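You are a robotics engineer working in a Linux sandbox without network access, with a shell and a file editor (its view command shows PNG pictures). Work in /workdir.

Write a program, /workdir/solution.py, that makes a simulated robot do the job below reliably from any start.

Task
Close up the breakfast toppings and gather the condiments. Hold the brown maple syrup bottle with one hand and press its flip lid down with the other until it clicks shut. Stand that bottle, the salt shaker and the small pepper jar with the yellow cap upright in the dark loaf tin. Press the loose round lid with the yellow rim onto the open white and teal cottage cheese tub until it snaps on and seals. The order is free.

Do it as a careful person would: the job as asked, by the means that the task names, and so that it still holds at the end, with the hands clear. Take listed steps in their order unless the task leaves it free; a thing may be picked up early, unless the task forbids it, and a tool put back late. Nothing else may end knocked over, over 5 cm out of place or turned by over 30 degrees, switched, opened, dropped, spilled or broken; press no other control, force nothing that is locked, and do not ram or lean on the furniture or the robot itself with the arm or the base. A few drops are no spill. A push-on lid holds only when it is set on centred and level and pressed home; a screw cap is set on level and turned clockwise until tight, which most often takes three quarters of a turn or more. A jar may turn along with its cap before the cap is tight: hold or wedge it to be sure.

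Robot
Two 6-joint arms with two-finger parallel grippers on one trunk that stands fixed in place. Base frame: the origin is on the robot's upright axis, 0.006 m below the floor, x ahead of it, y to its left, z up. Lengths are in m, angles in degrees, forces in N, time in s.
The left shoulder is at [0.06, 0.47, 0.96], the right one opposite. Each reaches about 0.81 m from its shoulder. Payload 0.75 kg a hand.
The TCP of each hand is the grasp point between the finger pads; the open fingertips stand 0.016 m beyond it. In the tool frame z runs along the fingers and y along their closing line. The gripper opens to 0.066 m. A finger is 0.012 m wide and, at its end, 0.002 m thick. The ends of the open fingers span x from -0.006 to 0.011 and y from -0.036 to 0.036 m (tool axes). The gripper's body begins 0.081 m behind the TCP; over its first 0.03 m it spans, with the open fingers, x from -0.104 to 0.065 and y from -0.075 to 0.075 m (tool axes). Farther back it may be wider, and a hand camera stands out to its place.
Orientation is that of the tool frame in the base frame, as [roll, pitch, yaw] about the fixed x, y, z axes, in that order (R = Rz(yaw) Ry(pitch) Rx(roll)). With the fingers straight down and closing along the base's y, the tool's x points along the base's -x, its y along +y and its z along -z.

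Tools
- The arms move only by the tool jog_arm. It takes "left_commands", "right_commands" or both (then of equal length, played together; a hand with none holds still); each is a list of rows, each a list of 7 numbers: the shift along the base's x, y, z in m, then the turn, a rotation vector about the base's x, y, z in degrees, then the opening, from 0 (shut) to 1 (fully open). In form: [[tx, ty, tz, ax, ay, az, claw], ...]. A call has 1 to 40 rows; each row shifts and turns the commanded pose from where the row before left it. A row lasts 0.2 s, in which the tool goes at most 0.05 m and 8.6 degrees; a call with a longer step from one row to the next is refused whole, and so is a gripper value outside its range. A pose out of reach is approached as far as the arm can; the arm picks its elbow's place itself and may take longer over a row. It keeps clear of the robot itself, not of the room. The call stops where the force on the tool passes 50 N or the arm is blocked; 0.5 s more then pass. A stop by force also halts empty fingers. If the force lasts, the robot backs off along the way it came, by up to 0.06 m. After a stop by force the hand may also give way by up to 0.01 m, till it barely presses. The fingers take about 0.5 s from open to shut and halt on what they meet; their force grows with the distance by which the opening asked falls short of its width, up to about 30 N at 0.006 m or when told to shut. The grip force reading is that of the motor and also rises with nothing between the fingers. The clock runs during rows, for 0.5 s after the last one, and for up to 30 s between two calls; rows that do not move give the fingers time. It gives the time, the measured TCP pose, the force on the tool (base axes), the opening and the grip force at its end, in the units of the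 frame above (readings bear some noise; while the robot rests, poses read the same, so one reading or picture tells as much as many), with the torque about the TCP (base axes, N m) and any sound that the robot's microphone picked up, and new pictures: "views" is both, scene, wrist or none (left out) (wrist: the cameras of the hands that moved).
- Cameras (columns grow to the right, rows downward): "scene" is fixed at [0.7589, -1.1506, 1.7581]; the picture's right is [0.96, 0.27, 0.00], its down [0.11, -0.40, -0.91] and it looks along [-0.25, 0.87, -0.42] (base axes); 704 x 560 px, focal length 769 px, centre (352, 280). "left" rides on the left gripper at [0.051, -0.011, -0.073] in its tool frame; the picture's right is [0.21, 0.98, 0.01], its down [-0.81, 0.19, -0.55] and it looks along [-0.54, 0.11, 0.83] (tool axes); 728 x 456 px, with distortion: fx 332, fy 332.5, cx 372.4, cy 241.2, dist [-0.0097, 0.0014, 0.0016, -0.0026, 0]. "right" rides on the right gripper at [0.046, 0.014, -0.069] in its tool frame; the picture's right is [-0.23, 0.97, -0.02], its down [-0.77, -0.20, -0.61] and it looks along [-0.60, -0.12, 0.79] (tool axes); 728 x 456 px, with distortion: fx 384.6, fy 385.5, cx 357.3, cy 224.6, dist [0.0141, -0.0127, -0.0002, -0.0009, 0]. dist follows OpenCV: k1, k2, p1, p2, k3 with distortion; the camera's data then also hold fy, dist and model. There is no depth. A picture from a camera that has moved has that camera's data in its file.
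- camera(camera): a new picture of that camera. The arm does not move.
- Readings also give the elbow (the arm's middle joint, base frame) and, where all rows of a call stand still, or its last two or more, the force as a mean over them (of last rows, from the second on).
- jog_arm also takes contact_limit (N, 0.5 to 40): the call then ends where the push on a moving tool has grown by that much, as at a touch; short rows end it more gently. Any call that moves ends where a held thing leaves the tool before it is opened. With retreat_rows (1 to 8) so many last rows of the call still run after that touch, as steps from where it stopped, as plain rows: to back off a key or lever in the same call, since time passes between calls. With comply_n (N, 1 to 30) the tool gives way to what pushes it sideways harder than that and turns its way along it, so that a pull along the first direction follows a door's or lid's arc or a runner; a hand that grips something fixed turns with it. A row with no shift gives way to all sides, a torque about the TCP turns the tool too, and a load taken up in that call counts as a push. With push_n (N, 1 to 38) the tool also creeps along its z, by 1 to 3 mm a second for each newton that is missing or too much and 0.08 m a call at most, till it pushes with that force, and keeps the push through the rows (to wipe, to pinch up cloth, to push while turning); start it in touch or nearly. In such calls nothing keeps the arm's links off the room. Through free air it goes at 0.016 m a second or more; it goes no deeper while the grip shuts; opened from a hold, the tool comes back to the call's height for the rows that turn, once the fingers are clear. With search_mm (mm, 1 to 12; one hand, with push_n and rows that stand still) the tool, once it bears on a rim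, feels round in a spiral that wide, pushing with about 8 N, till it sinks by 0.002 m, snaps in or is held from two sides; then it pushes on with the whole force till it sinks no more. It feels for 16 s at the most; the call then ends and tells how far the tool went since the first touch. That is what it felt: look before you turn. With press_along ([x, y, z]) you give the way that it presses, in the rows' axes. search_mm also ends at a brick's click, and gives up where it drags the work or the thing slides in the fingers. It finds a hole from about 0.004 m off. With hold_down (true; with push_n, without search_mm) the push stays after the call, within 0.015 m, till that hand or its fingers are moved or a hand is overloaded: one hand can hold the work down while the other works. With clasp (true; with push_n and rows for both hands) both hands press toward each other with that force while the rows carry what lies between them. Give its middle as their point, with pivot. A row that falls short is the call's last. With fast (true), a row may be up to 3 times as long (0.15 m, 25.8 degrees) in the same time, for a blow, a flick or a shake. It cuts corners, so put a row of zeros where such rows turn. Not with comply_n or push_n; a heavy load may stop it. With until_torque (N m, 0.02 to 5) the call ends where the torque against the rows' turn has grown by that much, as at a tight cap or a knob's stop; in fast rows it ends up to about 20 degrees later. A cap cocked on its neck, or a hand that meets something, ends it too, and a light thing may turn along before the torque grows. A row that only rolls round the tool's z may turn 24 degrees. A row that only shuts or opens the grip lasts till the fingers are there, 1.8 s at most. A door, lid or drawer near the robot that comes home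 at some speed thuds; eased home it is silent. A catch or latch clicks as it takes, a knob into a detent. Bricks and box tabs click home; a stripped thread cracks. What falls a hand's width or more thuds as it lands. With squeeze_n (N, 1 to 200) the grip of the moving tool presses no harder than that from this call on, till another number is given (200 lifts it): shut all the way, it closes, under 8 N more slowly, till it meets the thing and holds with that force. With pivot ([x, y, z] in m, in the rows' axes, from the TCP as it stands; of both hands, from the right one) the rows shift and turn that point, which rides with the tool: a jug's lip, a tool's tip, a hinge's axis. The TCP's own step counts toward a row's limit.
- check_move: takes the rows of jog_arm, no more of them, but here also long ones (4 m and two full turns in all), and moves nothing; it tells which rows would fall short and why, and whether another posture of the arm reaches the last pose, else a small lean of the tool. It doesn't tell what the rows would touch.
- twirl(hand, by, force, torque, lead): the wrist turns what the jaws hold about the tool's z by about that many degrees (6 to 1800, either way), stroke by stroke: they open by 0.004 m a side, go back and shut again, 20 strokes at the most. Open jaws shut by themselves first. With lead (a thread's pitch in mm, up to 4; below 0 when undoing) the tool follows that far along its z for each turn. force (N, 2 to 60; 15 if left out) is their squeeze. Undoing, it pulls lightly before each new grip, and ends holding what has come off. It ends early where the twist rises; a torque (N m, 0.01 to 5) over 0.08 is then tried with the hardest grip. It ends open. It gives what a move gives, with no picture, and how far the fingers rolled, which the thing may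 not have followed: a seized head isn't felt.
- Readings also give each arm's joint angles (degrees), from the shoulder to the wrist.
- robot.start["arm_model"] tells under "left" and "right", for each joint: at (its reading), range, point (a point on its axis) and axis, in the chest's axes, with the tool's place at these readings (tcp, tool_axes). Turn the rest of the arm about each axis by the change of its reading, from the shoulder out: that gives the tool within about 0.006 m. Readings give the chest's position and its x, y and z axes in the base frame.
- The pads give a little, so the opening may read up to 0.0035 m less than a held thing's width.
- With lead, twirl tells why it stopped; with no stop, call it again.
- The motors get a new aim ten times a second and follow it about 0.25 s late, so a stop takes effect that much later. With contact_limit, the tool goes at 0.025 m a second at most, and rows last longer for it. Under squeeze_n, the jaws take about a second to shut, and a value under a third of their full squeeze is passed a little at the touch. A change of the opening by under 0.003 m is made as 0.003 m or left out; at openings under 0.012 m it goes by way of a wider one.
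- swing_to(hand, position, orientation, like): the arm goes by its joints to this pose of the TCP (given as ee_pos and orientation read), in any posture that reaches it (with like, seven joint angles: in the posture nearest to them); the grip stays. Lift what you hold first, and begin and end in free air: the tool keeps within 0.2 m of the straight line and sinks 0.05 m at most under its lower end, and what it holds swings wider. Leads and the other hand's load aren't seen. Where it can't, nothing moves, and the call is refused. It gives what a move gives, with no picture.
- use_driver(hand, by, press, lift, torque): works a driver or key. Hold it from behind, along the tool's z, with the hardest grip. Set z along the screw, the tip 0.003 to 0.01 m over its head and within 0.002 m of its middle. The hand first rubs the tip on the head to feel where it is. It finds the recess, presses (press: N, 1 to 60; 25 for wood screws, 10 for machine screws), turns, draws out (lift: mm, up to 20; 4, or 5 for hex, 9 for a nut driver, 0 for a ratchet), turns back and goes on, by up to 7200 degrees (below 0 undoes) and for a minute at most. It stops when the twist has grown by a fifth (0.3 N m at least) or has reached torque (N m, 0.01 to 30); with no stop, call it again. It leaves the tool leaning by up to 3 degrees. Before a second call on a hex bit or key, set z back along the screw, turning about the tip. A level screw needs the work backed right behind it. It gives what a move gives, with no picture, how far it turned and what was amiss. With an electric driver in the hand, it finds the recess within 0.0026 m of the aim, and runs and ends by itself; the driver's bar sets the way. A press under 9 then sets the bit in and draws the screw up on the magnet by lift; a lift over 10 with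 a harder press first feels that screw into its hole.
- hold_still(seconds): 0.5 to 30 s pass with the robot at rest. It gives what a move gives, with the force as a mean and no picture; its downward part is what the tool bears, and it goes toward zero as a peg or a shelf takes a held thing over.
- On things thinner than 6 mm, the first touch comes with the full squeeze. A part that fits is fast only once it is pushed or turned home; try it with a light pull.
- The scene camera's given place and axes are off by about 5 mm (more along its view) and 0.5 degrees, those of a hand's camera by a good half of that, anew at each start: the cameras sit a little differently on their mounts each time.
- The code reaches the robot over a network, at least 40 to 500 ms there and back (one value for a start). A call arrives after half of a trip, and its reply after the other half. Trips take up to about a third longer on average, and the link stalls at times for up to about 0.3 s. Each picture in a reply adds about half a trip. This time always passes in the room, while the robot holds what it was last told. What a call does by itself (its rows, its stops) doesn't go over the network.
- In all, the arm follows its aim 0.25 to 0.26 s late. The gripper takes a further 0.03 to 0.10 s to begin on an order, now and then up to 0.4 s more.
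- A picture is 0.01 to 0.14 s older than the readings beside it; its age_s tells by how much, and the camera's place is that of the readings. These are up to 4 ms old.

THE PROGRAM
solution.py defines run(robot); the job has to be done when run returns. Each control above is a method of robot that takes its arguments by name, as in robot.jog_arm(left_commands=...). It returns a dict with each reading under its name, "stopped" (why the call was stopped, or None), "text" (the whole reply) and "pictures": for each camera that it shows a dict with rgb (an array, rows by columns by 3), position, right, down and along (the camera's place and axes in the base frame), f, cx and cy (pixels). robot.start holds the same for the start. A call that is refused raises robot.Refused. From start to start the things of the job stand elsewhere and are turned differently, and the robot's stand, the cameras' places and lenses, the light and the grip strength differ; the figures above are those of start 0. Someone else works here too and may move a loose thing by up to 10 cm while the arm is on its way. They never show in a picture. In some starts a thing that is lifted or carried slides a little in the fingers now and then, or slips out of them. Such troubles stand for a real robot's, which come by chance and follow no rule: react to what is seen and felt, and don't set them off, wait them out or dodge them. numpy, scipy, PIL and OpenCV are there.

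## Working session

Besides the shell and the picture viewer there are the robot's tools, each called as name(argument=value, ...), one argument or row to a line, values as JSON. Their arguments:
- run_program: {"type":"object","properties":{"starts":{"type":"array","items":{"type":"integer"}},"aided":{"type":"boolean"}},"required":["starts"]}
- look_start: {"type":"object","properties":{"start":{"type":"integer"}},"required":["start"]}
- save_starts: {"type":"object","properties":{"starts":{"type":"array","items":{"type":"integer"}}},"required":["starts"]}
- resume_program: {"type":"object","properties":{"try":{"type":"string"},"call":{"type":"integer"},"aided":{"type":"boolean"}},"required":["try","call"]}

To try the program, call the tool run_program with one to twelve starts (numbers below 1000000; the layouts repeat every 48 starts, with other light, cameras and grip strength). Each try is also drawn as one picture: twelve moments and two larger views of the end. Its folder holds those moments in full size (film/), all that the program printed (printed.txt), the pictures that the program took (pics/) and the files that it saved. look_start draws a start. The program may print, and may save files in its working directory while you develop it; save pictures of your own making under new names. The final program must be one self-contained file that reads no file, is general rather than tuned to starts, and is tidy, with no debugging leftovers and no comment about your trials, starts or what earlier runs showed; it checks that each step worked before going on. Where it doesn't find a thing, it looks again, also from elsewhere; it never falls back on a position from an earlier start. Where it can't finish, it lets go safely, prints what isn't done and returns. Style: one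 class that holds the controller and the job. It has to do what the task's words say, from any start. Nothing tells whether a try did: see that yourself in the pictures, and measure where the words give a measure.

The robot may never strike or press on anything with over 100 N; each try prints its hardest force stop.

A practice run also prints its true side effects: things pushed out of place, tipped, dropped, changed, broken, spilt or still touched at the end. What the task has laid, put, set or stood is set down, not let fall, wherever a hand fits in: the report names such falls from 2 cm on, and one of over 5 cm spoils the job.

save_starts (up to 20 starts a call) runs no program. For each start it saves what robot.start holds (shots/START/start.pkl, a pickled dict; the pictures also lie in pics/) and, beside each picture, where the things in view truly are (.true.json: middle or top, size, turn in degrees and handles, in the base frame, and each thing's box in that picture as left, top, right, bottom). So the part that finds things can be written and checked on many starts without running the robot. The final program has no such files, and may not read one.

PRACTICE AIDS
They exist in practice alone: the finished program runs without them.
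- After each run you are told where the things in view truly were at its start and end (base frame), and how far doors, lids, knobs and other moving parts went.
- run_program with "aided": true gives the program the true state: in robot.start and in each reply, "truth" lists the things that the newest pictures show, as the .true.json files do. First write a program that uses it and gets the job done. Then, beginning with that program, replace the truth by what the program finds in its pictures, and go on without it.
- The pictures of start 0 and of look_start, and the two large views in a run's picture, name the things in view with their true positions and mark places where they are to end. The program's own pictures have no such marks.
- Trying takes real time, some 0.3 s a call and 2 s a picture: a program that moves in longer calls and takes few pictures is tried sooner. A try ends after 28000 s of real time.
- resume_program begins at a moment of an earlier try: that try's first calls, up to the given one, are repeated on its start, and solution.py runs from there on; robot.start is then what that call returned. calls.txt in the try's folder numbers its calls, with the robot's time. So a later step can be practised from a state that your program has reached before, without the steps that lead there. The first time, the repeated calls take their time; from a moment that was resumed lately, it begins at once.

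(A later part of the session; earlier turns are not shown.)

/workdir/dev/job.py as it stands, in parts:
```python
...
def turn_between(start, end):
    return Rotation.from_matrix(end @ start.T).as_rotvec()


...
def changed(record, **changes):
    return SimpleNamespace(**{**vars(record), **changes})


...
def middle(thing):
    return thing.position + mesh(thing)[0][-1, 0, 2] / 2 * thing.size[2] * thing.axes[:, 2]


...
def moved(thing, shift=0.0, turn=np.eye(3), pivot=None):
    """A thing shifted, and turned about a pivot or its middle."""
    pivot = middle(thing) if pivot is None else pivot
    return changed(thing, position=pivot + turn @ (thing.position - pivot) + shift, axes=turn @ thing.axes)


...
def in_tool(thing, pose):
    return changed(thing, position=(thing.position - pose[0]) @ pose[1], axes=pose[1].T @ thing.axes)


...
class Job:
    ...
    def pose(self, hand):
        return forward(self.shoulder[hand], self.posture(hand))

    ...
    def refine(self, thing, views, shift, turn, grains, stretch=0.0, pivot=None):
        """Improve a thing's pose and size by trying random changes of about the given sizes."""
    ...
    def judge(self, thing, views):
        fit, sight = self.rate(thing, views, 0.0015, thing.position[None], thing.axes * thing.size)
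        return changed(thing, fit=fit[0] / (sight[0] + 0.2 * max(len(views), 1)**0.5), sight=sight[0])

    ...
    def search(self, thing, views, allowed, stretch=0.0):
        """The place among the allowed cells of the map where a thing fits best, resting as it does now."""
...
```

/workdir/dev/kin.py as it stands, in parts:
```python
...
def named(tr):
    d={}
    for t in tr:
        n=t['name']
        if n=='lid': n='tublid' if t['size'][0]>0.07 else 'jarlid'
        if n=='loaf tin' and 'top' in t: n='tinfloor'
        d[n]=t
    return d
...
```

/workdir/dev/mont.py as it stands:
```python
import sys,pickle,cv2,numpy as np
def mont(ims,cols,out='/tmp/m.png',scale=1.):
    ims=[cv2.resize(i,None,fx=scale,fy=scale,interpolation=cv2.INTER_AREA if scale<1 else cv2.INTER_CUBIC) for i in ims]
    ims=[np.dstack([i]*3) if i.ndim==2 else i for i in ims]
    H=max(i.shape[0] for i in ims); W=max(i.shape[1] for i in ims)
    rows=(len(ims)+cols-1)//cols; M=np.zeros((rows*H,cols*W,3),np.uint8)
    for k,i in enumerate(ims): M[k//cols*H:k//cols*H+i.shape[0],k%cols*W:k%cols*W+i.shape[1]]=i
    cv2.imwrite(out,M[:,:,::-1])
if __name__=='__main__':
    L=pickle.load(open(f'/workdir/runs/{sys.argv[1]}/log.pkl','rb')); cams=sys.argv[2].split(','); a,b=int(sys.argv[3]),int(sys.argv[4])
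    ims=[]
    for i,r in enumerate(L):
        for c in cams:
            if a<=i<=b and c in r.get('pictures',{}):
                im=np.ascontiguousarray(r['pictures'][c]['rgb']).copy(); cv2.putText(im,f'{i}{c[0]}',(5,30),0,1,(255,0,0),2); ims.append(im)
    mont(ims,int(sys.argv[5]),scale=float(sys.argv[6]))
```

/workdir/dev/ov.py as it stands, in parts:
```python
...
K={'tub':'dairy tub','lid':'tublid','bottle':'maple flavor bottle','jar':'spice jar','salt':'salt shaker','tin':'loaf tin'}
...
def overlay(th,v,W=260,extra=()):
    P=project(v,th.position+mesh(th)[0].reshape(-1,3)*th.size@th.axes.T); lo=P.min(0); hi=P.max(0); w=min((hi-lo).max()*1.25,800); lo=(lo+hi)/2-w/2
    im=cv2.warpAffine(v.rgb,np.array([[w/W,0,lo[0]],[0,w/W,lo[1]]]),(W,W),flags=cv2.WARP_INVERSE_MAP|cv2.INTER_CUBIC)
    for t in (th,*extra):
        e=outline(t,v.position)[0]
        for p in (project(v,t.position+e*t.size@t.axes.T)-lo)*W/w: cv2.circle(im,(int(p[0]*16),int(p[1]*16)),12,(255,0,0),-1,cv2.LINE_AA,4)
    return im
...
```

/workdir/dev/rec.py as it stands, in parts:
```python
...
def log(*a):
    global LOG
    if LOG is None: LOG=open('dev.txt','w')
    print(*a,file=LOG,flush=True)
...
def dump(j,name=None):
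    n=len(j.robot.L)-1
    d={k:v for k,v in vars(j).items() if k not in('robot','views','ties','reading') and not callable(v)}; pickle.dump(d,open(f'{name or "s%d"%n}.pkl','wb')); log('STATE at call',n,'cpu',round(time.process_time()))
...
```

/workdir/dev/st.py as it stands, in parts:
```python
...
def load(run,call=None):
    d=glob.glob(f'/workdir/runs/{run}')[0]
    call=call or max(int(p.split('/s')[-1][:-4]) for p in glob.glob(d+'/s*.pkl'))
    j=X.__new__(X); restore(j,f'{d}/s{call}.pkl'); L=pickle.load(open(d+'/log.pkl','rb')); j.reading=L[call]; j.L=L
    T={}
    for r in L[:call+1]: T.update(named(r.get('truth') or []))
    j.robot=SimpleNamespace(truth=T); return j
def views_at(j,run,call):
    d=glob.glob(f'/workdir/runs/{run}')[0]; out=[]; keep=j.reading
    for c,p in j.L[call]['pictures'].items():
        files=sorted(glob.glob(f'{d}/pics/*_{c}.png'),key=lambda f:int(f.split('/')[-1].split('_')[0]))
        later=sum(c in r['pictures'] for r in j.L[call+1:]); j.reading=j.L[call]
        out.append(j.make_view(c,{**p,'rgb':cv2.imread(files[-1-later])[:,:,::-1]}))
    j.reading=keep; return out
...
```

```bash
cd /workdir/dev && rm drop_bottle; grep -n "STEP\|TROUBLE\|PLAN\|LOCATED\|LOAD\|RIGHTING\|TRUE salt\|TRUE spice\|left the" ../runs/082_start1122/dev.txt | grep -v let_go | cut -c1-170 | head -60
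```

```text
1:STEP take_stock []
31:STEP carry ['salt']
32:PLAN salt 1.4 l h0.068 l45 r0 c0.0 q[ -80.   29.   93.   53.   61. -108.] -> l h0.068 l45 r0 c1.4 q[-33.  44.  64.  39.  38. -58.] [0.6567 0.1777 0.8322]
44:      TRUE salt shaker [0.289, 0.021, 0.892] by [ 1. -1. 23.] tilt 1 yaw 100.0 
45:  #32 101.6 set_down/go/_m l28 [0.2903, 0.0962, 1.024] F[1.1, -5.1, 2.8] w0.0 25.5 stopped in row 7 (left hand): the held thing left the tool; the commanded pose is no
46:      TRUE salt shaker [0.318, 0.026, 0.848] by [ 29.   5. -44.] tilt 94 yaw 28.0 
47:TROUBLE RuntimeError('a move fell short: stopped in row 7 (left hand): the held thing left the tool; the commanded pose is now the measured one')
56:STEP locate ['salt']
72:LOCATED salt [0.2926 0.0598 0.8501] yaw-147 tilt93.0 fit0.55/0.54 s5.0 shift [ -5.6 -35.1  22.3]
74:STEP stand_up ['salt']
75:TROUBLE RuntimeError('the salt cannot be stood up')
81:STEP locate ['salt']
88:LOCATED salt [0.2929 0.0597 0.8502] yaw-148 tilt93.3 fit0.55/0.54 s2.0 shift [ 0.2 -0.1  0.1]
90:STEP stand_up ['salt']
91:TROUBLE RuntimeError('the salt cannot be stood up')
97:STEP locate ['salt']
105:LOCATED salt [0.2925 0.0603 0.8504] yaw-147 tilt93.3 fit0.55/0.54 s2.0 shift [-0.4  0.6  0.2]
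107:STEP stand_up ['salt']
108:TROUBLE RuntimeError('the salt cannot be stood up')
114:STEP locate ['salt']
121:LOCATED salt [0.2925 0.0596 0.8496] yaw-147 tilt92.7 fit0.54/0.54 s2.0 shift [ 0.1 -0.7 -0.8]
123:STEP carry ['jar']
124:PLAN jar 1.1 l h0.072 l45 r0 c0.1 q[ -60.   19.  108.   55.   58. -113.] -> l h0.072 l45 r0 c1.0 q[-33.  43.  64.  38.  39. -57.] [0.6567 0.1777 0.8322]
134:      TRUE spice jar [0.399, 0.177, 0.901] by [ 0.  0. 24.] tilt 1 yaw -26.0 
135:  #86 223.5 set_down/go/_m l17 [0.4091, 0.1767, 1.0267] F[-1.5, 3.2, -2.2] w0.0 25.8 stopped in row 5 (left hand): the held thing left the tool; the commanded pose is
136:      TRUE spice jar [0.414, 0.233, 0.85] by [ 15.  56. -51.] tilt 90 yaw 7.0 
137:TROUBLE RuntimeError('a move fell short: stopped in row 5 (left hand): the held thing left the tool; the commanded pose is now the measured one')
140:      TRUE spice jar [0.416, 0.234, 0.85] by [2. 1. 0.] tilt 90 yaw 7.0 
147:STEP locate ['jar']
164:LOCATED jar [0.4181 0.1868 0.8514] yaw7 tilt91.3 fit0.52/0.64 s4.4 shift [ 0.8  7.9 23.7]
166:STEP stand_up ['jar']
167:RIGHTING 2.3 l h0.072 l60 r0 c0.0 q[ -68.   34.   85.   49.   97. -131.] [0.3754 0.2001 0.8277]
177:      TRUE spice jar [0.413, 0.232, 0.855] by [-4. -1.  5.] tilt 85 yaw 10.0 
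179:      TRUE spice jar [0.412, 0.229, 0.868] by [-1. -3. 13.] tilt 75 yaw 16.0 
181:      TRUE spice jar [0.412, 0.227, 0.872] by [ 0. -2.  4.] tilt 65 yaw 20.0 
183:      TRUE spice jar [0.412, 0.224, 0.878] by [ 0. -3.  6.] tilt 54 yaw 23.0 
185:      TRUE spice jar [0.409, 0.218, 0.882] by [-3. -6.  4.] tilt 44 yaw 23.0 
187:      TRUE spice jar [0.405, 0.213, 0.885] by [-4. -5.  3.] tilt 34 yaw 21.0 
189:      TRUE spice jar [0.399, 0.208, 0.886] by [-6. -5.  1.] tilt 23 yaw 18.0 
191:      TRUE spice jar [0.392, 0.203, 0.885] by [-7. -5. -1.] tilt 14 yaw 12.0 
193:      TRUE spice jar [0.381, 0.201, 0.881] by [-11.  -2.  -4.] tilt 3 yaw 7.0 
195:      TRUE spice jar [0.351, 0.262, 0.961] by [-30.  61.  80.] tilt 3 yaw 6.0 
197:      TRUE spice jar [0.382, 0.201, 0.903] by [ 31. -61. -58.] tilt 3 yaw 6.0 
199:LOAD jar SLID [-4.9  2.8  3.9] [-1.9  3.1  1.6] fit 0.38 vs true [-2.9  7.1  3.2] 4 3
201:      TRUE spice jar [0.379, 0.194, 0.903] by [-3. -7.  0.] tilt 2 yaw 6.0 
203:      TRUE spice jar [0.378, 0.195, 0.889] by [ -1.   1. -14.] tilt 2 yaw 7.0 
205:      TRUE spice jar [0.378, 0.193, 0.886] by [ 0. -2. -3.] tilt 2 yaw 6.0 
207:      TRUE spice jar [0.379, 0.192, 0.878] by [ 1. -1. -8.] tilt 2 yaw 6.0 
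209:      TRUE spice jar [0.38, 0.191, 0.877] by [ 1. -1. -1.] tilt 0 yaw 6.0 
217:LOCATED jar [0.3764 0.1927 0.8277] yaw-36 tilt0.0 fit0.69/0.64 s2.0 shift [ 1.  -7.4  0. ]
219:STEP carry ['jar']
220:PLAN jar 1.4 l h0.072 l45 r180 c0.1 q[-62.  18. 111.  54.  61.  63.] -> l h0.072 l45 r180 c1.3 q[-33.  43.  64.  38.  39. 123.] [0.6567 0.1777 0.8322]
231:      TRUE spice jar [0.381, 0.192, 0.903] by [ 1.  1. 26.] tilt 0 yaw 7.0 
233:      TRUE spice jar [0.612, 0.204, 1.047] by [231.  12. 144.] tilt 2 yaw -16.0 
235:      TRUE spice jar [0.658, 0.175, 0.969] by [ 46. -29. -78.] tilt 0 yaw -17.0 
237:LOAD jar SLID [25.2  0.1 24.9] [-0.1 20.3 -0.7] fit 0.59 vs true [15.1  2.9 -2.7] 20 0
239:      TRUE spice jar [0.65, 0.178, 0.904] by [ -8.   3. -65.] tilt 19 yaw -17.0 
241:      TRUE spice jar [0.645, 0.177, 0.903] by [-5. -1. -1.] tilt 21 yaw -17.0 
243:      TRUE spice jar [0.641, 0.177, 0.904] by [-4.  0.  1.] tilt 22 yaw -18.0 
245:      TRUE spice jar [0.642, 0.173, 0.901] by [ 1. -4. -3.] tilt 22 yaw -18.0 
```

View /workdir/runs/082_start1122/film.png

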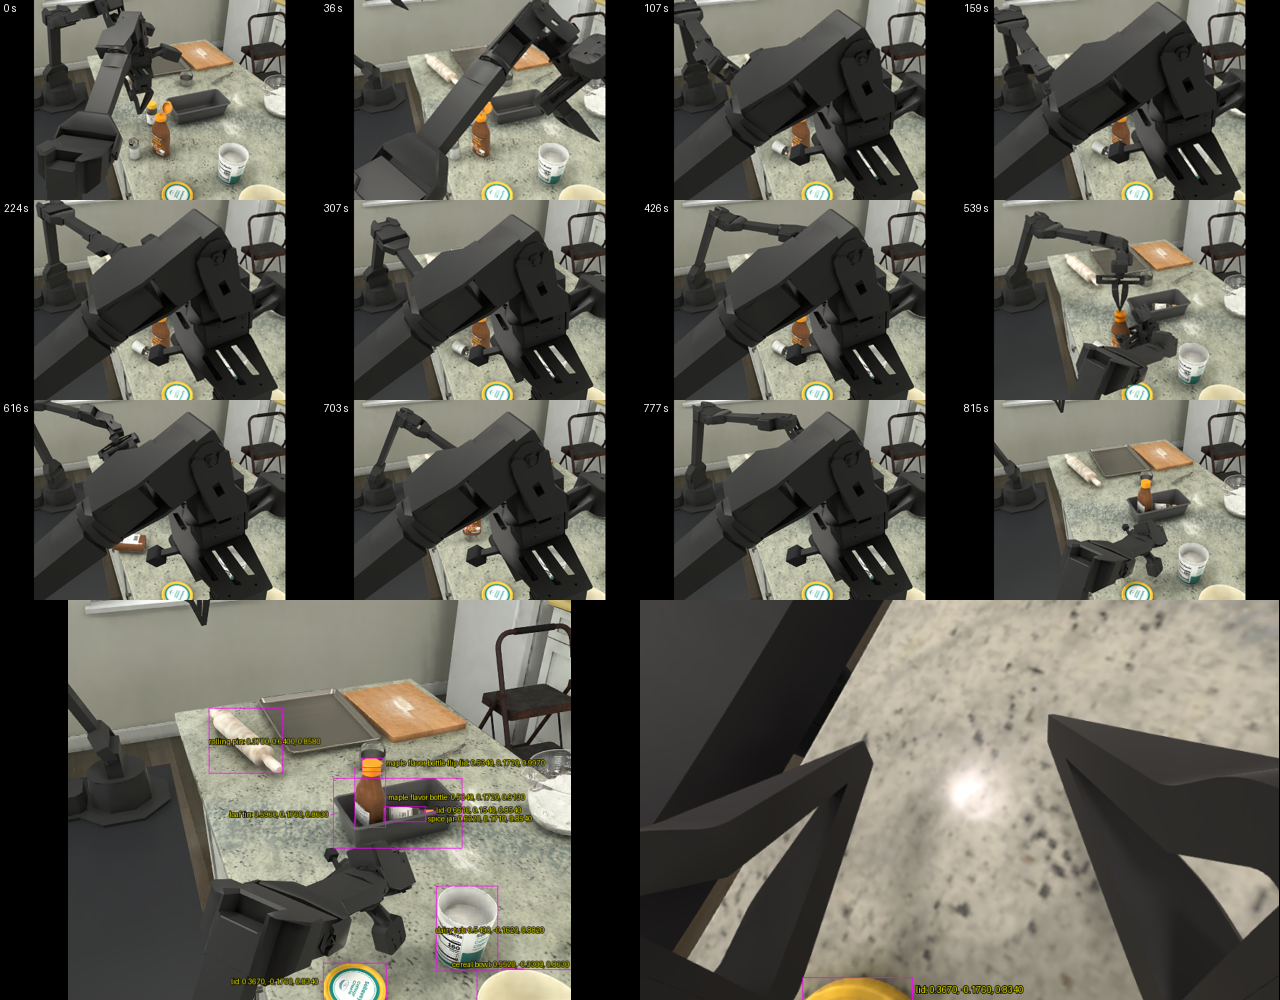

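```bash
cd /workdir/dev && cat > loads.py <<'EOF'
import glob,re,sys,numpy as np
n=0;r180=0
for d in sorted(glob.glob('/workdir/runs/'+sys.argv[1]+'/dev.txt')):
    plan='';call=0
    for l in open(d):
        if l.startswith(('PLAN ','RIGHTING')): plan=re.search(r'[lr] h\S+ l\S+ r\S+',l).group(0)
        if l.startswith('  #'): call=l.split()[0]; w=re.search(r' w([\d.]+)',l)
        if l.startswith('LOAD'):
            n+=1; r180+='r180' in plan
            m=re.search(r'vs true \[(.*?)\] (\S+) (\S+)',l); e=np.array(m.group(1).split(),float); a,b=float(m.group(2)),float(m.group(3).replace('None','0'))
            if max(a,b)>5 or np.linalg.norm(e)>12: print(d.split('/')[-2],call,plan,w.group(1),re.sub(' +',' ',l[5:].strip()))
print(n,r180)
EOF
python loads.py '0[5-8]*' | cut -c1-170
```

```text
057_start39 #104 l h0.169 l45 r0 0.0397 bottle SLID [13.3 -6.3 -7.9] [ 0.8 6.5 -2.9] fit 0.43 vs true [-3.6 -0.5 -4.2] 8 1
058_start11 #91 r h0.072 l45 r0 0.0451 jar SLID [-4.7 2. 1. ] [-0. -3.3 0.9] fit 0.39 vs true [14.2 8. 4. ] 3 1
060_start15 #51 r h0.072 l30 r0 0.045 jar SLID [ 0.2 -3.8 -0.6] [-0.2 3.1 -0.4] fit 0.38 vs true [12.1 -0.1 -0. ] 5 2
061_start18 #55 l h0.072 l30 r0 0.0397 jar SLID [2.7 4.3 3.1] [-0.5 5.3 0.3] fit 0.55 vs true [ 1.7 3.2 -1.5] 7 1
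061_start23 #79 l h0.072 l30 r0 0.0385 jar SLID [ 3.2 -0.1 0.9] [ 1.8 7.8 -0.2] fit 0.44 vs true [ 6.9 2.2 -2.4] 9 1
062_start25 #52 l h0.072 l30 r0 0.0405 jar SLID [ 5.2 -1.9 -1.7] [ 0.7 7. -1.5] fit 0.40 vs true [-1.3 -4.1 -1.5] 6 1
063_start1001 #66 l h0.068 l60 r180 0.0351 salt SLID [ 7. -1.6 12.2] [ 1. 15.9 0.3] fit 0.56 vs true [ 0.5 -3.3 -3.3] 16 3
063_start1001 #105 l h0.072 l30 r0 0.0394 jar SLID [21.4 -1. 16.2] [0.1 8.1 0. ] fit 0.38 vs true [2.9 0.1 1.3] 7 2
064_start1015 #115 l h0.072 l30 r0 0.0448 jar SLID [ 7.2 -2.3 -2. ] [ 0.3 5.5 -1.1] fit 0.51 vs true [-0.4 2.5 1.1] 7 2
064_start1031 #69 l h0.072 l30 r0 0.0396 jar SLID [ 4.9 -0.5 1.3] [ 1. 10.8 0.1] fit 0.44 vs true [ 6.6 0.1 -2.7] 11 2
064_start1033 #53 l h0.072 l30 r0 0.0396 jar SLID [ 5.8 0.7 -0.7] [0.2 7.1 0.1] fit 0.41 vs true [-2.1 -2.5 -2.6] 7 1
064_start1040 #60 l h0.072 l30 r0 0.0378 jar SLID [ 2.6 -2.1 -1.6] [ 0.4 4.9 -1. ] fit 0.52 vs true [-1.7 -2. 1.2] 6 1
064_start1045 #56 l h0.072 l15 r180 0.039 jar SLID [-11. -1.3 -5.2] [ 0.2 -8.2 -0.1] fit 0.58 vs true [1.2 8. 0.7] 11 3
067_start1067 #68 r h0.068 l60 r0 0.0352 salt same vs true [13. 8. -0.8] 1 1
067_start1067 #88 r h0.072 l45 r0 0.0445 jar same vs true [13.7 4.1 2.6] 0 0
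067_start1069 #52 l h0.072 l15 r180 0.0381 jar SLID [-16.6 -1.1 -5.8] [ -1.2 -10.4 -0.1] fit 0.46 vs true [-1.8 9.8 2. ] 13 2
079_start1115 #69 r h0.068 l60 r0 0.0347 salt same vs true [14.8 4.5 4.6] 1 1
079_start1115 #90 r h0.072 l45 r0 0.0441 jar SLID [-14.1 -4.6 7.4] [ 1.1 -11.9 -1.4] fit 0.39 vs true [20.6 5.4 7.1] 12 3
079_start1115 #120 r h0.072 l45 r0 0.0441 jar same vs true [18.2 5.2 1.8] 1 1
079_start1115 #187 r h0.169 l60 r0 0.0394 bottle same vs true [16.1 7.2 1. ] 1 1
082_start1119 #60 r h0.072 l30 r0 0.044 jar SLID [16.3 0.2 -4.6] [-0.2 11. -0.1] fit 0.44 vs true [2.3 3. 0.8] 12 5
082_start1119 #109 r h0.1 l60 r180 0.0413 bottle same vs true [ 5.3 15.5 30.1] 1 8
082_start1120 #61 l h0.072 l30 r0 0.0393 jar SLID [ 6.8 -0.3 -3.9] [ 0.7 5.5 -0.8] fit 0.57 vs true [-5. 0.7 -1. ] 6 1
082_start1120 #189 l h0.169 l30 r180 0.0342 bottle SLID [-10.5 20.1 4.3] [-8.6 -1.6 -0.5] fit 0.48 vs true [-10.9 0.5 -1.3] 8 1
082_start1121 #59 l h0.072 l30 r0 0.0437 jar SLID [ 4.9 -0.3 -1.6] [-0.3 7.1 -1. ] fit 0.45 vs true [ 3.4 1.2 -1. ] 7 1
082_start1122 #150 l h0.072 l45 r180 0.0396 jar SLID [25.2 0.1 24.9] [-0.1 20.3 -0.7] fit 0.59 vs true [15.1 2.9 -2.7] 20 0
386 70
```

```bash
cd /workdir/dev && ls -t *.py | head -70 | tr '\n' ' '; grep -l "check_load" *.py; cat st.py; ls ../runs/082_start1122/pics | sed -n 60,70p; du -sh ../runs; df -h /workdir | tail -1
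```

```text
loads.py exp.py job.py clasps.py rec.py lidload.py dry.py tb.py chk.py rv.py far.py st.py ed.py t1.py t2.py cl2.py tight.py probe.py off.py pv.py ft.py cl.py fr.py full.py build.py ov.py sv2.py sv.py pl.py play2.py play.py pt.py maps.py prof.py tune.py crops.py gap.py servo3.py servo2.py caltest2.py caltest.py servo.py plat.py fit1.py ba1.py vis.py mont.py kin.py plot.py common.py cl.py
dry.py
exp.py
job.py
"offline: load a dumped state"
from exp import *
from mont import mont
from ov import overlay
import rec,glob
rec.LOG=sys.stdout
def load(run,call=None):
    d=glob.glob(f'/workdir/runs/{run}')[0]
    call=call or max(int(p.split('/s')[-1][:-4]) for p in glob.glob(d+'/s*.pkl'))
    j=X.__new__(X); restore(j,f'{d}/s{call}.pkl'); L=pickle.load(open(d+'/log.pkl','rb')); j.reading=L[call]; j.L=L
    T={}
    for r in L[:call+1]: T.update(named(r.get('truth') or []))
    j.robot=SimpleNamespace(truth=T); return j
def views_at(j,run,call):
    d=glob.glob(f'/workdir/runs/{run}')[0]; out=[]; keep=j.reading
    for c,p in j.L[call]['pictures'].items():
        files=sorted(glob.glob(f'{d}/pics/*_{c}.png'),key=lambda f:int(f.split('/')[-1].split('_')[0]))
        later=sum(c in r['pictures'] for r in j.L[call+1:]); j.reading=j.L[call]
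        out.append(j.make_view(c,{**p,'rgb':cv2.imread(files[-1-later])[:,:,::-1]}))
    j.reading=keep; return out
import re
def states(run): return sorted(int(p.split('/s')[-1][:-4]) for p in glob.glob(f'/workdir/runs/{run}/s[0-9]*.pkl'))
def surveyed(run):
    "state after take_stock with its views; truth as at the start"
    c=states(run)[0]; j=load(run,c); j.views=[v for k in range(c+1) for v in views_at(j,run,k)]; T={}
    for r in j.L[::-1]: T.update(named(r.get('truth') or []))
    j.T=T; return j
def why(j,hand,q,opening,load=None,touch=()):
    "nearest gaps by obstacle"
    balls=j.arm_balls(hand,q,opening)[:-4]
    if load: balls=np.vstack([balls,np.pad(skin(carried(load,forward(j.shoulder[hand],q))),((0,0),(0,1)))])
    p,r=balls[:,:3],balls[:,3]; x,y,z=p.T
    g={n:distance_to(t,p) for n,t in j.things.items()}
    if 'bottle' in j.things and j.things['bottle'].flap>.5: g['flap']=distance_to_flap(j.things['bottle'],p)
    g['counter']=outside(j.edge-p@j.inward,z-j.counter); g['platform']=outside(x-PLATFORM_FRONT,np.abs(y)-PLATFORM_SIDE,z-PLATFORM_TOP)
    g['clutter']=np.min([outside(on_map(l,p),z-j.counter-h) for h,l in j.clutter_gaps.items()],0)
    for n in touch:
        if n in g: g[n][:2*len(FINGER)]=1
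    return sorted((round(float((v-r).min()*1e3)),n,int((v-r).argmin())) for n,v in g.items())[:3]
054_left.png
058_left.json
058_left.png
058_scene.json
058_scene.png
061_left.json
061_left.png
065_left.json
065_left.png
072_left.json
072_left.png
18G	../runs
/dev/vda        252G   20G   62G  24% /
```

```bash
cd /workdir/dev && export OMP_NUM_THREADS=1 OPENBLAS_NUM_THREADS=1 && cat ov.py mont.py && python - <<'EOF'
import pickle
L=pickle.load(open('/workdir/runs/082_start1122/log.pkl','rb'))
print([t for t in L[150]['truth'] if 'spice' in str(t)][:2])
EOF
cat > loadset.py <<'EOF'
"collect the in-hand checks with their true slides"
from st import *
out=[]
for f in sorted(glob.glob('/workdir/runs/0[5-8]*/dev.txt')):
    run=f.split('/')[-2]; T=open(f).read().split('\n')
    if not T[0].startswith('STEP take_stock') or run<'057': continue
    state=None
    for l in T:
        if l.startswith('STATE'): state=int(l.split()[3])
        if l.startswith('  #'): call=int(l.split()[0][1:])
        if l.startswith(('PLAN ','RIGHTING')): plan=re.search(r'[lr] h\S+ l\S+ r\S+',l).group(0)
        if l.startswith('CONFIRM'): pos=np.array(re.search(r'\[(.*?)\]',l).group(1).split(),float)
        if 'pick_up/grasp/set_fingers' in l: g=call
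        if l.startswith('LOAD'):
            try:
                name=l.split()[1]; j=load(run,state); j.reading=j.L[g]; pose0=j.pose({'l':'left','r':'right'}[plan[0]]); hand={'l':'left','r':'right'}[plan[0]]
                ld=in_tool(changed(j.things[name],position=pos),pose0); w0=j.reading[hand+'_width']
                A={};B={}
                for r in j.L[:g+1]: A.update(named(r.get('truth') or []))
                for r in j.L[:call+1]: B.update(named(r.get('truth') or []))
                views=views_at(j,run,call); j.reading=j.L[call]; p,a=j.pose(hand)
                views=[changed(v,position=(v.position-p)@a,axes=a.T@v.axes) for v in views]
                slide=((B[K[name]]['centre']-p)@a-(A[K[name]]['centre']-pose0[0])@pose0[1])@ld.axes
                out.append(dict(run=run,call=call,plan=plan,load=ld,views=views,grey=j.grey,errors=j.errors,slide=slide,tilt=B[K[name]].get('tilt') or 0,pose=(p,a),dw=j.reading[hand+'_width']-w0))
            except Exception as e: print(run,call,repr(e))
pickle.dump(out,open('/tmp/loadset.pkl','wb')); print(len(out))
for o in out:
    if abs(o['slide'][2])>.006: print(o['run'],o['call'],o['load'].name,o['plan'],(o['slide']*1e3).round(),o['tilt'],round(o['dw']*1e3,1))
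EOF
timeout 570 python loadset.py
```

```text
from off import *
K={'tub':'dairy tub','lid':'tublid','bottle':'maple flavor bottle','jar':'spice jar','salt':'salt shaker','tin':'loaf tin'}
def true_thing(j,T,n):
    t=T[K[n]]; return SimpleNamespace(name=n,position=np.r_[t['centre'][:2],j.counter],axes=rot_z(t['yaw']*DEG),size=np.full(3,j.counter/.928))
def overlay(th,v,W=260,extra=()):
    P=project(v,th.position+mesh(th)[0].reshape(-1,3)*th.size@th.axes.T); lo=P.min(0); hi=P.max(0); w=min((hi-lo).max()*1.25,800); lo=(lo+hi)/2-w/2
    im=cv2.warpAffine(v.rgb,np.array([[w/W,0,lo[0]],[0,w/W,lo[1]]]),(W,W),flags=cv2.WARP_INVERSE_MAP|cv2.INTER_CUBIC)
    for t in (th,*extra):
        e=outline(t,v.position)[0]
        for p in (project(v,t.position+e*t.size@t.axes.T)-lo)*W/w: cv2.circle(im,(int(p[0]*16),int(p[1]*16)),12,(255,0,0),-1,cv2.LINE_AA,4)
    return im
def seen(th,v):
    return (sample(v.free,project(v,th.position+mesh(th)[0]*th.size@th.axes.T)/4)>8).mean()
if __name__=='__main__':
  ims=[]
  J=[rebuild(s) for s in (3,13,37)]
  for n in K:
    for j,T in J:
        t0=time.time(); t=true_thing(j,T,n); th=j.refine(t,j.views,(.004,.004,0),(0,0,.05*(n in('tin','bottle'))),(.02,.02),[.003]*3+[.0015]*3+[.001]*4)
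        print(n,((th.position-t.position)*1e3).round(1),round(bearing(th.axes[:,0]@t.axes)/DEG,1),th.size/t.size,np.array(T[K[n]]['size'])/t.size,round(th.fit,2),round(th.sight,1),round(time.time()-t0,1))
        V=sorted([v for v in j.views if seen(th,v)>.85 and v.camera!='scene'],key=lambda v:-np.hypot(*unit(th.position-v.position)[:2])/np.linalg.norm(th.position-v.position))
        ims+=[overlay(th,v,300) for v in V[:1]]
  mont(ims,6)
import sys,pickle,cv2,numpy as np
def mont(ims,cols,out='/tmp/m.png',scale=1.):
    ims=[cv2.resize(i,None,fx=scale,fy=scale,interpolation=cv2.INTER_AREA if scale<1 else cv2.INTER_CUBIC) for i in ims]
    ims=[np.dstack([i]*3) if i.ndim==2 else i for i in ims]
    H=max(i.shape[0] for i in ims); W=max(i.shape[1] for i in ims)
    rows=(len(ims)+cols-1)//cols; M=np.zeros((rows*H,cols*W,3),np.uint8)
    for k,i in enumerate(ims): M[k//cols*H:k//cols*H+i.shape[0],k%cols*W:k%cols*W+i.shape[1]]=i
    cv2.imwrite(out,M[:,:,::-1])
if __name__=='__main__':
    L=pickle.load(open(f'/workdir/runs/{sys.argv[1]}/log.pkl','rb')); cams=sys.argv[2].split(','); a,b=int(sys.argv[3]),int(sys.argv[4])
    ims=[]
    for i,r in enumerate(L):
        for c in cams:
            if a<=i<=b and c in r.get('pictures',{}):
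                im=np.ascontiguousarray(r['pictures'][c]['rgb']).copy(); cv2.putText(im,f'{i}{c[0]}',(5,30),0,1,(255,0,0),2); ims.append(im)
    mont(ims,int(sys.argv[5]),scale=float(sys.argv[6]))
[{'name': 'spice jar', 'centre': [0.658, 0.175, 0.969], 'size': [0.041, 0.041, 0.096], 'yaw': -17.0, 'tilt': 0, 'foot_top_z': [0.92, 1.017]}]
359
057_start24 58 jar l h0.072 l45 r0 [  7.   2. -32.] 1 -4.6
057_start27 100 bottle l h0.169 l15 r0 [-1.  0. -6.] 1 0.0
057_start39 35 salt l h0.068 l60 r0 [-2.  1. -7.] 0 -3.2
057_start39 39 salt l h0.068 l60 r0 [-0.  1. -7.] 1 -3.2
058_start9 116 bottle r h0.1 l70 r180 [ -2.  -4. -33.] 2 -6.2
060_start5 105 bottle l h0.169 l30 r0 [  2.  -2. -21.] 2 0.0
062_start28 53 jar l h0.072 l30 r0 [ -2.   2. -16.] 0 -1.8
062_start28 75 bottle l h0.1 l70 r180 [ -3.  -1. -20.] 0 -1.2
062_start28 124 bottle l h0.169 l30 r0 [ -1.   2. -27.] 2 -2.1
062_start36 145 bottle r h0.169 l45 r0 [ 1. -1. -7.] 2 0.0
062_start38 34 salt l h0.068 l30 r0 [ -0.  -2. -12.] 1 -2.7
063_start1001 84 salt l h0.068 l45 r180 [  1.   3. -10.] 4 -3.0
063_start1001 105 jar l h0.072 l30 r0 [ -2.  -1. -25.] 2 -4.1
063_start1001 154 bottle l h0.169 l45 r0 [  1.   1. -19.] 2 0.0
063_start1003 53 jar l h0.072 l30 r0 [ -1.  -0. -19.] 2 -3.1
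067_start1102 116 bottle l h0.169 l30 r0 [ 1. -1. -8.] 1 0.0
079_start1104 33 salt l h0.068 l45 r0 [ 2. -2. -7.] 1 -3.1
079_start1105 50 jar l h0.072 l45 r0 [  4. -10. -23.] 1 -3.9
079_start1107 34 salt l h0.068 l45 r0 [ 2. -4. -7.] 1 -3.3
079_start1114 54 jar l h0.072 l45 r0 [ -5.  -4. -22.] 1 -4.9
079_start1115 139 bottle r h0.169 l30 r0 [ 1.  7. -9.] 1 0.0
082_start1119 109 bottle r h0.1 l60 r180 [ 17.   5. -31.] 8 -6.8
082_start1119 117 bottle r h0.1 l60 r180 [ 18.   3. -22.] 4 -4.6
082_start1120 189 bottle l h0.169 l30 r180 [  1.   1. -11.] 1 0.4
082_start1121 139 bottle l h0.169 l45 r180 [ 1. -3. -8.] 2 0.0
```

```bash
cd /workdir/dev && export OMP_NUM_THREADS=1 OPENBLAS_NUM_THREADS=1 && cat > loadtest.py <<'EOF'
from st import *
S=pickle.load(open('/tmp/loadset.pkl','rb'))
j=Job.__new__(Job); j.random=np.random.default_rng(0); pads=np.array([0,0,PAD])
def scan(o):
    j.grey,j.errors=o['grey'],o['errors']; load,views=o['load'],o['views']
    out=[]
    for s in np.arange(0,.0401,.008):
        f=j.refine(moved(load,-s*load.axes[:,2]),views,(0.002,0.001,0.002),(0,0,0),np.geomspace(0.002,0.0006,8))
        out.append((f.fit,*((f.position-load.position)@load.axes*1e3)))
    return j.judge(load,views).fit,np.array(out)
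t=time.time()
R=[scan(o) for o in S]; print(time.time()-t)
pickle.dump([(r,{k:v for k,v in o.items() if k!='views'}) for r,o in zip(R,S)],open('/tmp/loadres.pkl','wb'))
EOF
timeout 570 python loadtest.py; cat > /tmp/e.py <<'EOF'
import pickle,numpy as np
np.set_printoptions(precision=2,suppress=True,linewidth=200)
R=pickle.load(open('/tmp/loadres.pkl','rb'))
for (f0,A),o in R:
    b=A[(A[:,0]-.002*np.linalg.norm(A[:,1:],axis=1)).argmax()]; s=o['slide']*1e3
    if abs(b[3]-s[2])>5 or s[2]<-10 or np.hypot(*b[1:3])>5: print(o['run'],o['call'],o['load'].name,o['plan'],'true',s.round(),'est',b[1:].round(),'fit %.2f f0 %.2f usual %.2f dw %.1f'%(b[0],f0,o['load'].usual,o['dw']*1e3))
EOF
PYTHONPATH=.:$PYTHONPATH python /tmp/e.py
```

```text
100.55461573600769
057_start11 71 salt r h0.068 l60 r0 true [-4.  4. -0.] est [-6.  7.  2.] fit 0.44 f0 0.22 usual 0.46 dw 0.0
057_start24 58 jar l h0.072 l45 r0 true [  7.   2. -32.] est [ -1.  -0. -32.] fit 0.43 f0 -0.04 usual 0.70 dw -4.6
057_start9 189 bottle r h0.169 l45 r0 true [-5.  1. -2.] est [-2. -7. -4.] fit 0.43 f0 0.20 usual 0.60 dw 0.0
058_start3 121 bottle r h0.169 l60 r0 true [-1.  2.  0.] est [-3.  6.  2.] fit 0.60 f0 0.28 usual 0.61 dw 0.0
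058_start9 116 bottle r h0.1 l70 r180 true [ -2.  -4. -33.] est [ -5.  -0. -34.] fit 0.49 f0 0.14 usual 0.58 dw -6.2
060_start5 105 bottle l h0.169 l30 r0 true [  2.  -2. -21.] est [  2.  -4. -19.] fit 0.63 f0 0.13 usual 0.64 dw 0.0
060_start6 116 bottle l h0.169 l60 r0 true [-3.  2. -0.] est [-2. -6.  2.] fit 0.54 f0 0.18 usual 0.67 dw 0.0
061_start20 124 bottle l h0.169 l60 r0 true [ 2. -1. -2.] est [-0. -4.  3.] fit 0.50 f0 0.28 usual 0.62 dw 0.0
062_start20 126 bottle l h0.169 l75 r0 true [ 2. -0. -0.] est [5. 5. 3.] fit 0.54 f0 0.30 usual 0.63 dw 0.0
062_start28 53 jar l h0.072 l30 r0 true [ -2.   2. -16.] est [  1.   4. -15.] fit 0.54 f0 0.12 usual 0.67 dw -1.8
062_start28 75 bottle l h0.1 l70 r180 true [ -3.  -1. -20.] est [ -1.  -0. -21.] fit 0.48 f0 0.23 usual 0.60 dw -1.2
062_start28 124 bottle l h0.169 l30 r0 true [ -1.   2. -27.] est [ -4.   7. -25.] fit 0.51 f0 0.11 usual 0.60 dw -2.1
062_start35 34 salt l h0.068 l45 r0 true [-1.  7. -4.] est [ 5. -2. -2.] fit 0.57 f0 0.21 usual 0.52 dw -0.3
062_start38 34 salt l h0.068 l30 r0 true [ -0.  -2. -12.] est [  1.  -0. -12.] fit 0.61 f0 0.39 usual 0.49 dw -2.7
063_start1001 84 salt l h0.068 l45 r180 true [  1.   3. -10.] est [ 2. 10. -9.] fit 0.59 f0 0.25 usual 0.47 dw -3.0
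063_start1001 105 jar l h0.072 l30 r0 true [ -2.  -1. -25.] est [ -4.   1. -25.] fit 0.50 f0 0.07 usual 0.67 dw -4.1
063_start1001 154 bottle l h0.169 l45 r0 true [  1.   1. -19.] est [  2.   3. -19.] fit 0.64 f0 0.17 usual 0.62 dw 0.0
063_start1003 53 jar l h0.072 l30 r0 true [ -1.  -0. -19.] est [  1.  -2. -20.] fit 0.50 f0 0.06 usual 0.64 dw -3.1
064_start1006 55 jar l h0.072 l30 r0 true [-6.  3.  1.] est [-5.  0.  6.] fit 0.46 f0 0.14 usual 0.63 dw 0.0
064_start1032 66 salt l h0.068 l105 r180 true [ 1. -0. -4.] est [-1.  8. -4.] fit 0.44 f0 0.22 usual 0.40 dw 0.0
064_start1032 166 jar l h0.072 l45 r180 true [2. 4. 0.] est [-6.  5. -7.] fit 0.40 f0 0.44 usual 0.66 dw 0.0
067_start1067 68 salt r h0.068 l60 r0 true [-3. 11.  0.] est [-3.  4.  1.] fit 0.29 f0 0.22 usual 0.45 dw 0.0
079_start1104 52 jar l h0.072 l45 r0 true [ 2. -1. -1.] est [ -0.   0. -18.] fit 0.31 f0 0.27 usual 0.56 dw 0.0
079_start1105 50 jar l h0.072 l45 r0 true [  4. -10. -23.] est [ -4.  -3. -22.] fit 0.51 f0 -0.08 usual 0.64 dw -3.9
079_start1107 118 bottle r h0.169 l60 r0 true [-2.  2. -5.] est [-3.  6. -3.] fit 0.60 f0 0.41 usual 0.62 dw 0.0
079_start1114 54 jar l h0.072 l45 r0 true [ -5.  -4. -22.] est [ -2.  -1. -23.] fit 0.45 f0 0.00 usual 0.69 dw -4.9
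079_start1115 90 jar r h0.072 l45 r0 true [ 7. 21. -1.] est [ -5.   1. -20.] fit 0.28 f0 0.13 usual 0.64 dw -0.8
082_start1117 119 bottle l h0.169 l75 r180 true [-2. -4.  3.] est [-1. -7. -4.] fit 0.35 f0 0.19 usual 0.63 dw 0.0
082_start1118 196 bottle l h0.169 l105 r0 true [-2. 10.  1.] est [1. 6. 1.] fit 0.41 f0 0.18 usual 0.64 dw 0.0
082_start1119 109 bottle r h0.1 l60 r180 true [ 17.   5. -31.] est [-4. -2. -4.] fit 0.17 f0 0.07 usual 0.62 dw -6.8
082_start1119 117 bottle r h0.1 l60 r180 true [ 18.   3. -22.] est [-1. -1.  1.] fit 0.18 f0 0.12 usual 0.62 dw -4.6
082_start1120 189 bottle l h0.169 l30 r180 true [  1.   1. -11.] est [  1.   1. -10.] fit 0.38 f0 0.24 usual 0.61 dw 0.4
082_start1122 126 jar l h0.072 l60 r0 true [2. 4. 4.] est [1. 9. 1.] fit 0.33 f0 0.10 usual 0.64 dw 0.0
082_start1122 312 bottle l h0.169 l45 r0 true [7. 3. 1.] est [ 0. -6.  3.] fit 0.53 f0 0.25 usual 0.64 dw -0.2
```

```bash
cd /workdir/dev && export OMP_NUM_THREADS=1 OPENBLAS_NUM_THREADS=1 && cat > loadtest2.py <<'EOF'
from st import *
S=pickle.load(open('/tmp/loadset.pkl','rb')); R=pickle.load(open('/tmp/loadres.pkl','rb'))
j=Job.__new__(Job); j.random=np.random.default_rng(0); pads=np.array([0,0,PAD]); ims=[]
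for o,((f0,A),_) in zip(S,R):
    j.grey,j.errors=o['grey'],o['errors']; load,views=o['load'],o['views']
    fits=[j.refine(moved(load,-s*load.axes[:,2]),views,(0.003,0.001,0.003),(0.0,0.06,0.0),np.geomspace(0.003,0.0006,12),pivot=pads) for s in (0,.012,.024,.036)]
    b=max(fits,key=fit_of); ang=turn_between(load.axes,b.axes)[1]/DEG
    if (b.fit>A[:,0].max()+.08 and abs(ang)>3) or o['tilt']>3: print(o['run'],o['call'],load.name,o['plan'],'true',(o['slide']*1e3).round(),o['tilt'],'rot %.0f fit %.2f trans %.2f usual %.2f'%(ang,b.fit,A[:,0].max(),load.usual),((middle(b)-middle(load))@load.axes*1e3).round())
    if (o['run'],o['call']) in (('082_start1119',109),('082_start1122',150),('079_start1115',90),('063_start1001',66)):
        v=[v for v in views if v.camera!='scene'][0]; ims+=[overlay(load,v,380),overlay(b,v,380)]
mont(ims,4)
EOF
timeout 570 python loadtest2.py
```

```text
057_start9 189 bottle r h0.169 l45 r0 true [-5.  1. -2.] 5 rot -2 fit 0.50 trans 0.43 usual 0.60 [-1. -6. -4.]
058_start0 72 bottle l h0.169 l45 r0 true [ 6. 10. -2.] 3 rot -4 fit 0.58 trans 0.46 usual 0.65 [ 0.  4. -0.]
058_start27 49 jar l h0.072 l15 r180 true [ 9.  8. -0.] 0 rot 3 fit 0.56 trans 0.43 usual 0.65 [-0.  2. -3.]
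058_start27 140 bottle l h0.169 l60 r180 true [-3. -2. -3.] 3 rot 3 fit 0.59 trans 0.45 usual 0.64 [-3. -2. -4.]
060_start16 59 jar l h0.072 l30 r0 true [-4.  1. -0.] 2 rot 9 fit 0.50 trans 0.41 usual 0.67 [ 0.  2. -2.]
061_start18 55 jar l h0.072 l30 r0 true [ 0.  1. -2.] 1 rot 6 fit 0.54 trans 0.46 usual 0.67 [ 2.  5. -4.]
063_start1001 84 salt l h0.068 l45 r180 true [  1.   3. -10.] 4 rot -4 fit 0.57 trans 0.59 usual 0.47 [ 2.  9. -9.]
064_start1032 66 salt l h0.068 l105 r180 true [ 1. -0. -4.] 4 rot 3 fit 0.45 trans 0.44 usual 0.40 [-1.  4. -2.]
064_start1045 56 jar l h0.072 l15 r180 true [-3.  2.  1.] 3 rot -8 fit 0.58 trans 0.44 usual 0.62 [5. 3. 2.]
067_start1053 55 jar l h0.072 l45 r180 true [-0. -1. -5.] 3 rot 5 fit 0.60 trans 0.45 usual 0.59 [ 0. -1. -6.]
067_start1069 52 jar l h0.072 l15 r180 true [-0.  1. -0.] 2 rot -10 fit 0.47 trans 0.36 usual 0.60 [8. 3. 1.]
079_start1112 131 jar l h0.072 l60 r0 true [-4.  3.  0.] 4 rot -3 fit 0.38 trans 0.34 usual 0.69 [-1.  2. -0.]
082_start1117 119 bottle l h0.169 l75 r180 true [-2. -4.  3.] 3 rot 4 fit 0.49 trans 0.35 usual 0.63 [ 0. -6. -1.]
082_start1119 60 jar r h0.072 l30 r0 true [-2.  4. -6.] 5 rot 11 fit 0.35 trans 0.29 usual 0.65 [-2.  5. -5.]
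082_start1119 109 bottle r h0.1 l60 r180 true [ 17.   5. -31.] 8 rot -7 fit 0.33 trans 0.21 usual 0.62 [ 12.  -7. -39.]
082_start1119 117 bottle r h0.1 l60 r180 true [ 18.   3. -22.] 4 rot -10 fit 0.31 trans 0.23 usual 0.62 [ 18.  -2. -28.]
082_start1120 61 jar l h0.072 l30 r0 true [-5.  0. -0.] 1 rot 6 fit 0.54 trans 0.39 usual 0.66 [ 1.  0. -0.]
082_start1120 160 bottle l h0.1 l75 r0 true [ 3.  1. -4.] 5 rot -4 fit 0.40 trans 0.35 usual 0.61 [-1. -2. -6.]
082_start1121 59 jar l h0.072 l30 r0 true [-0. -0.  0.] 1 rot 7 fit 0.45 trans 0.36 usual 0.63 [ 1.  0. -1.]
```

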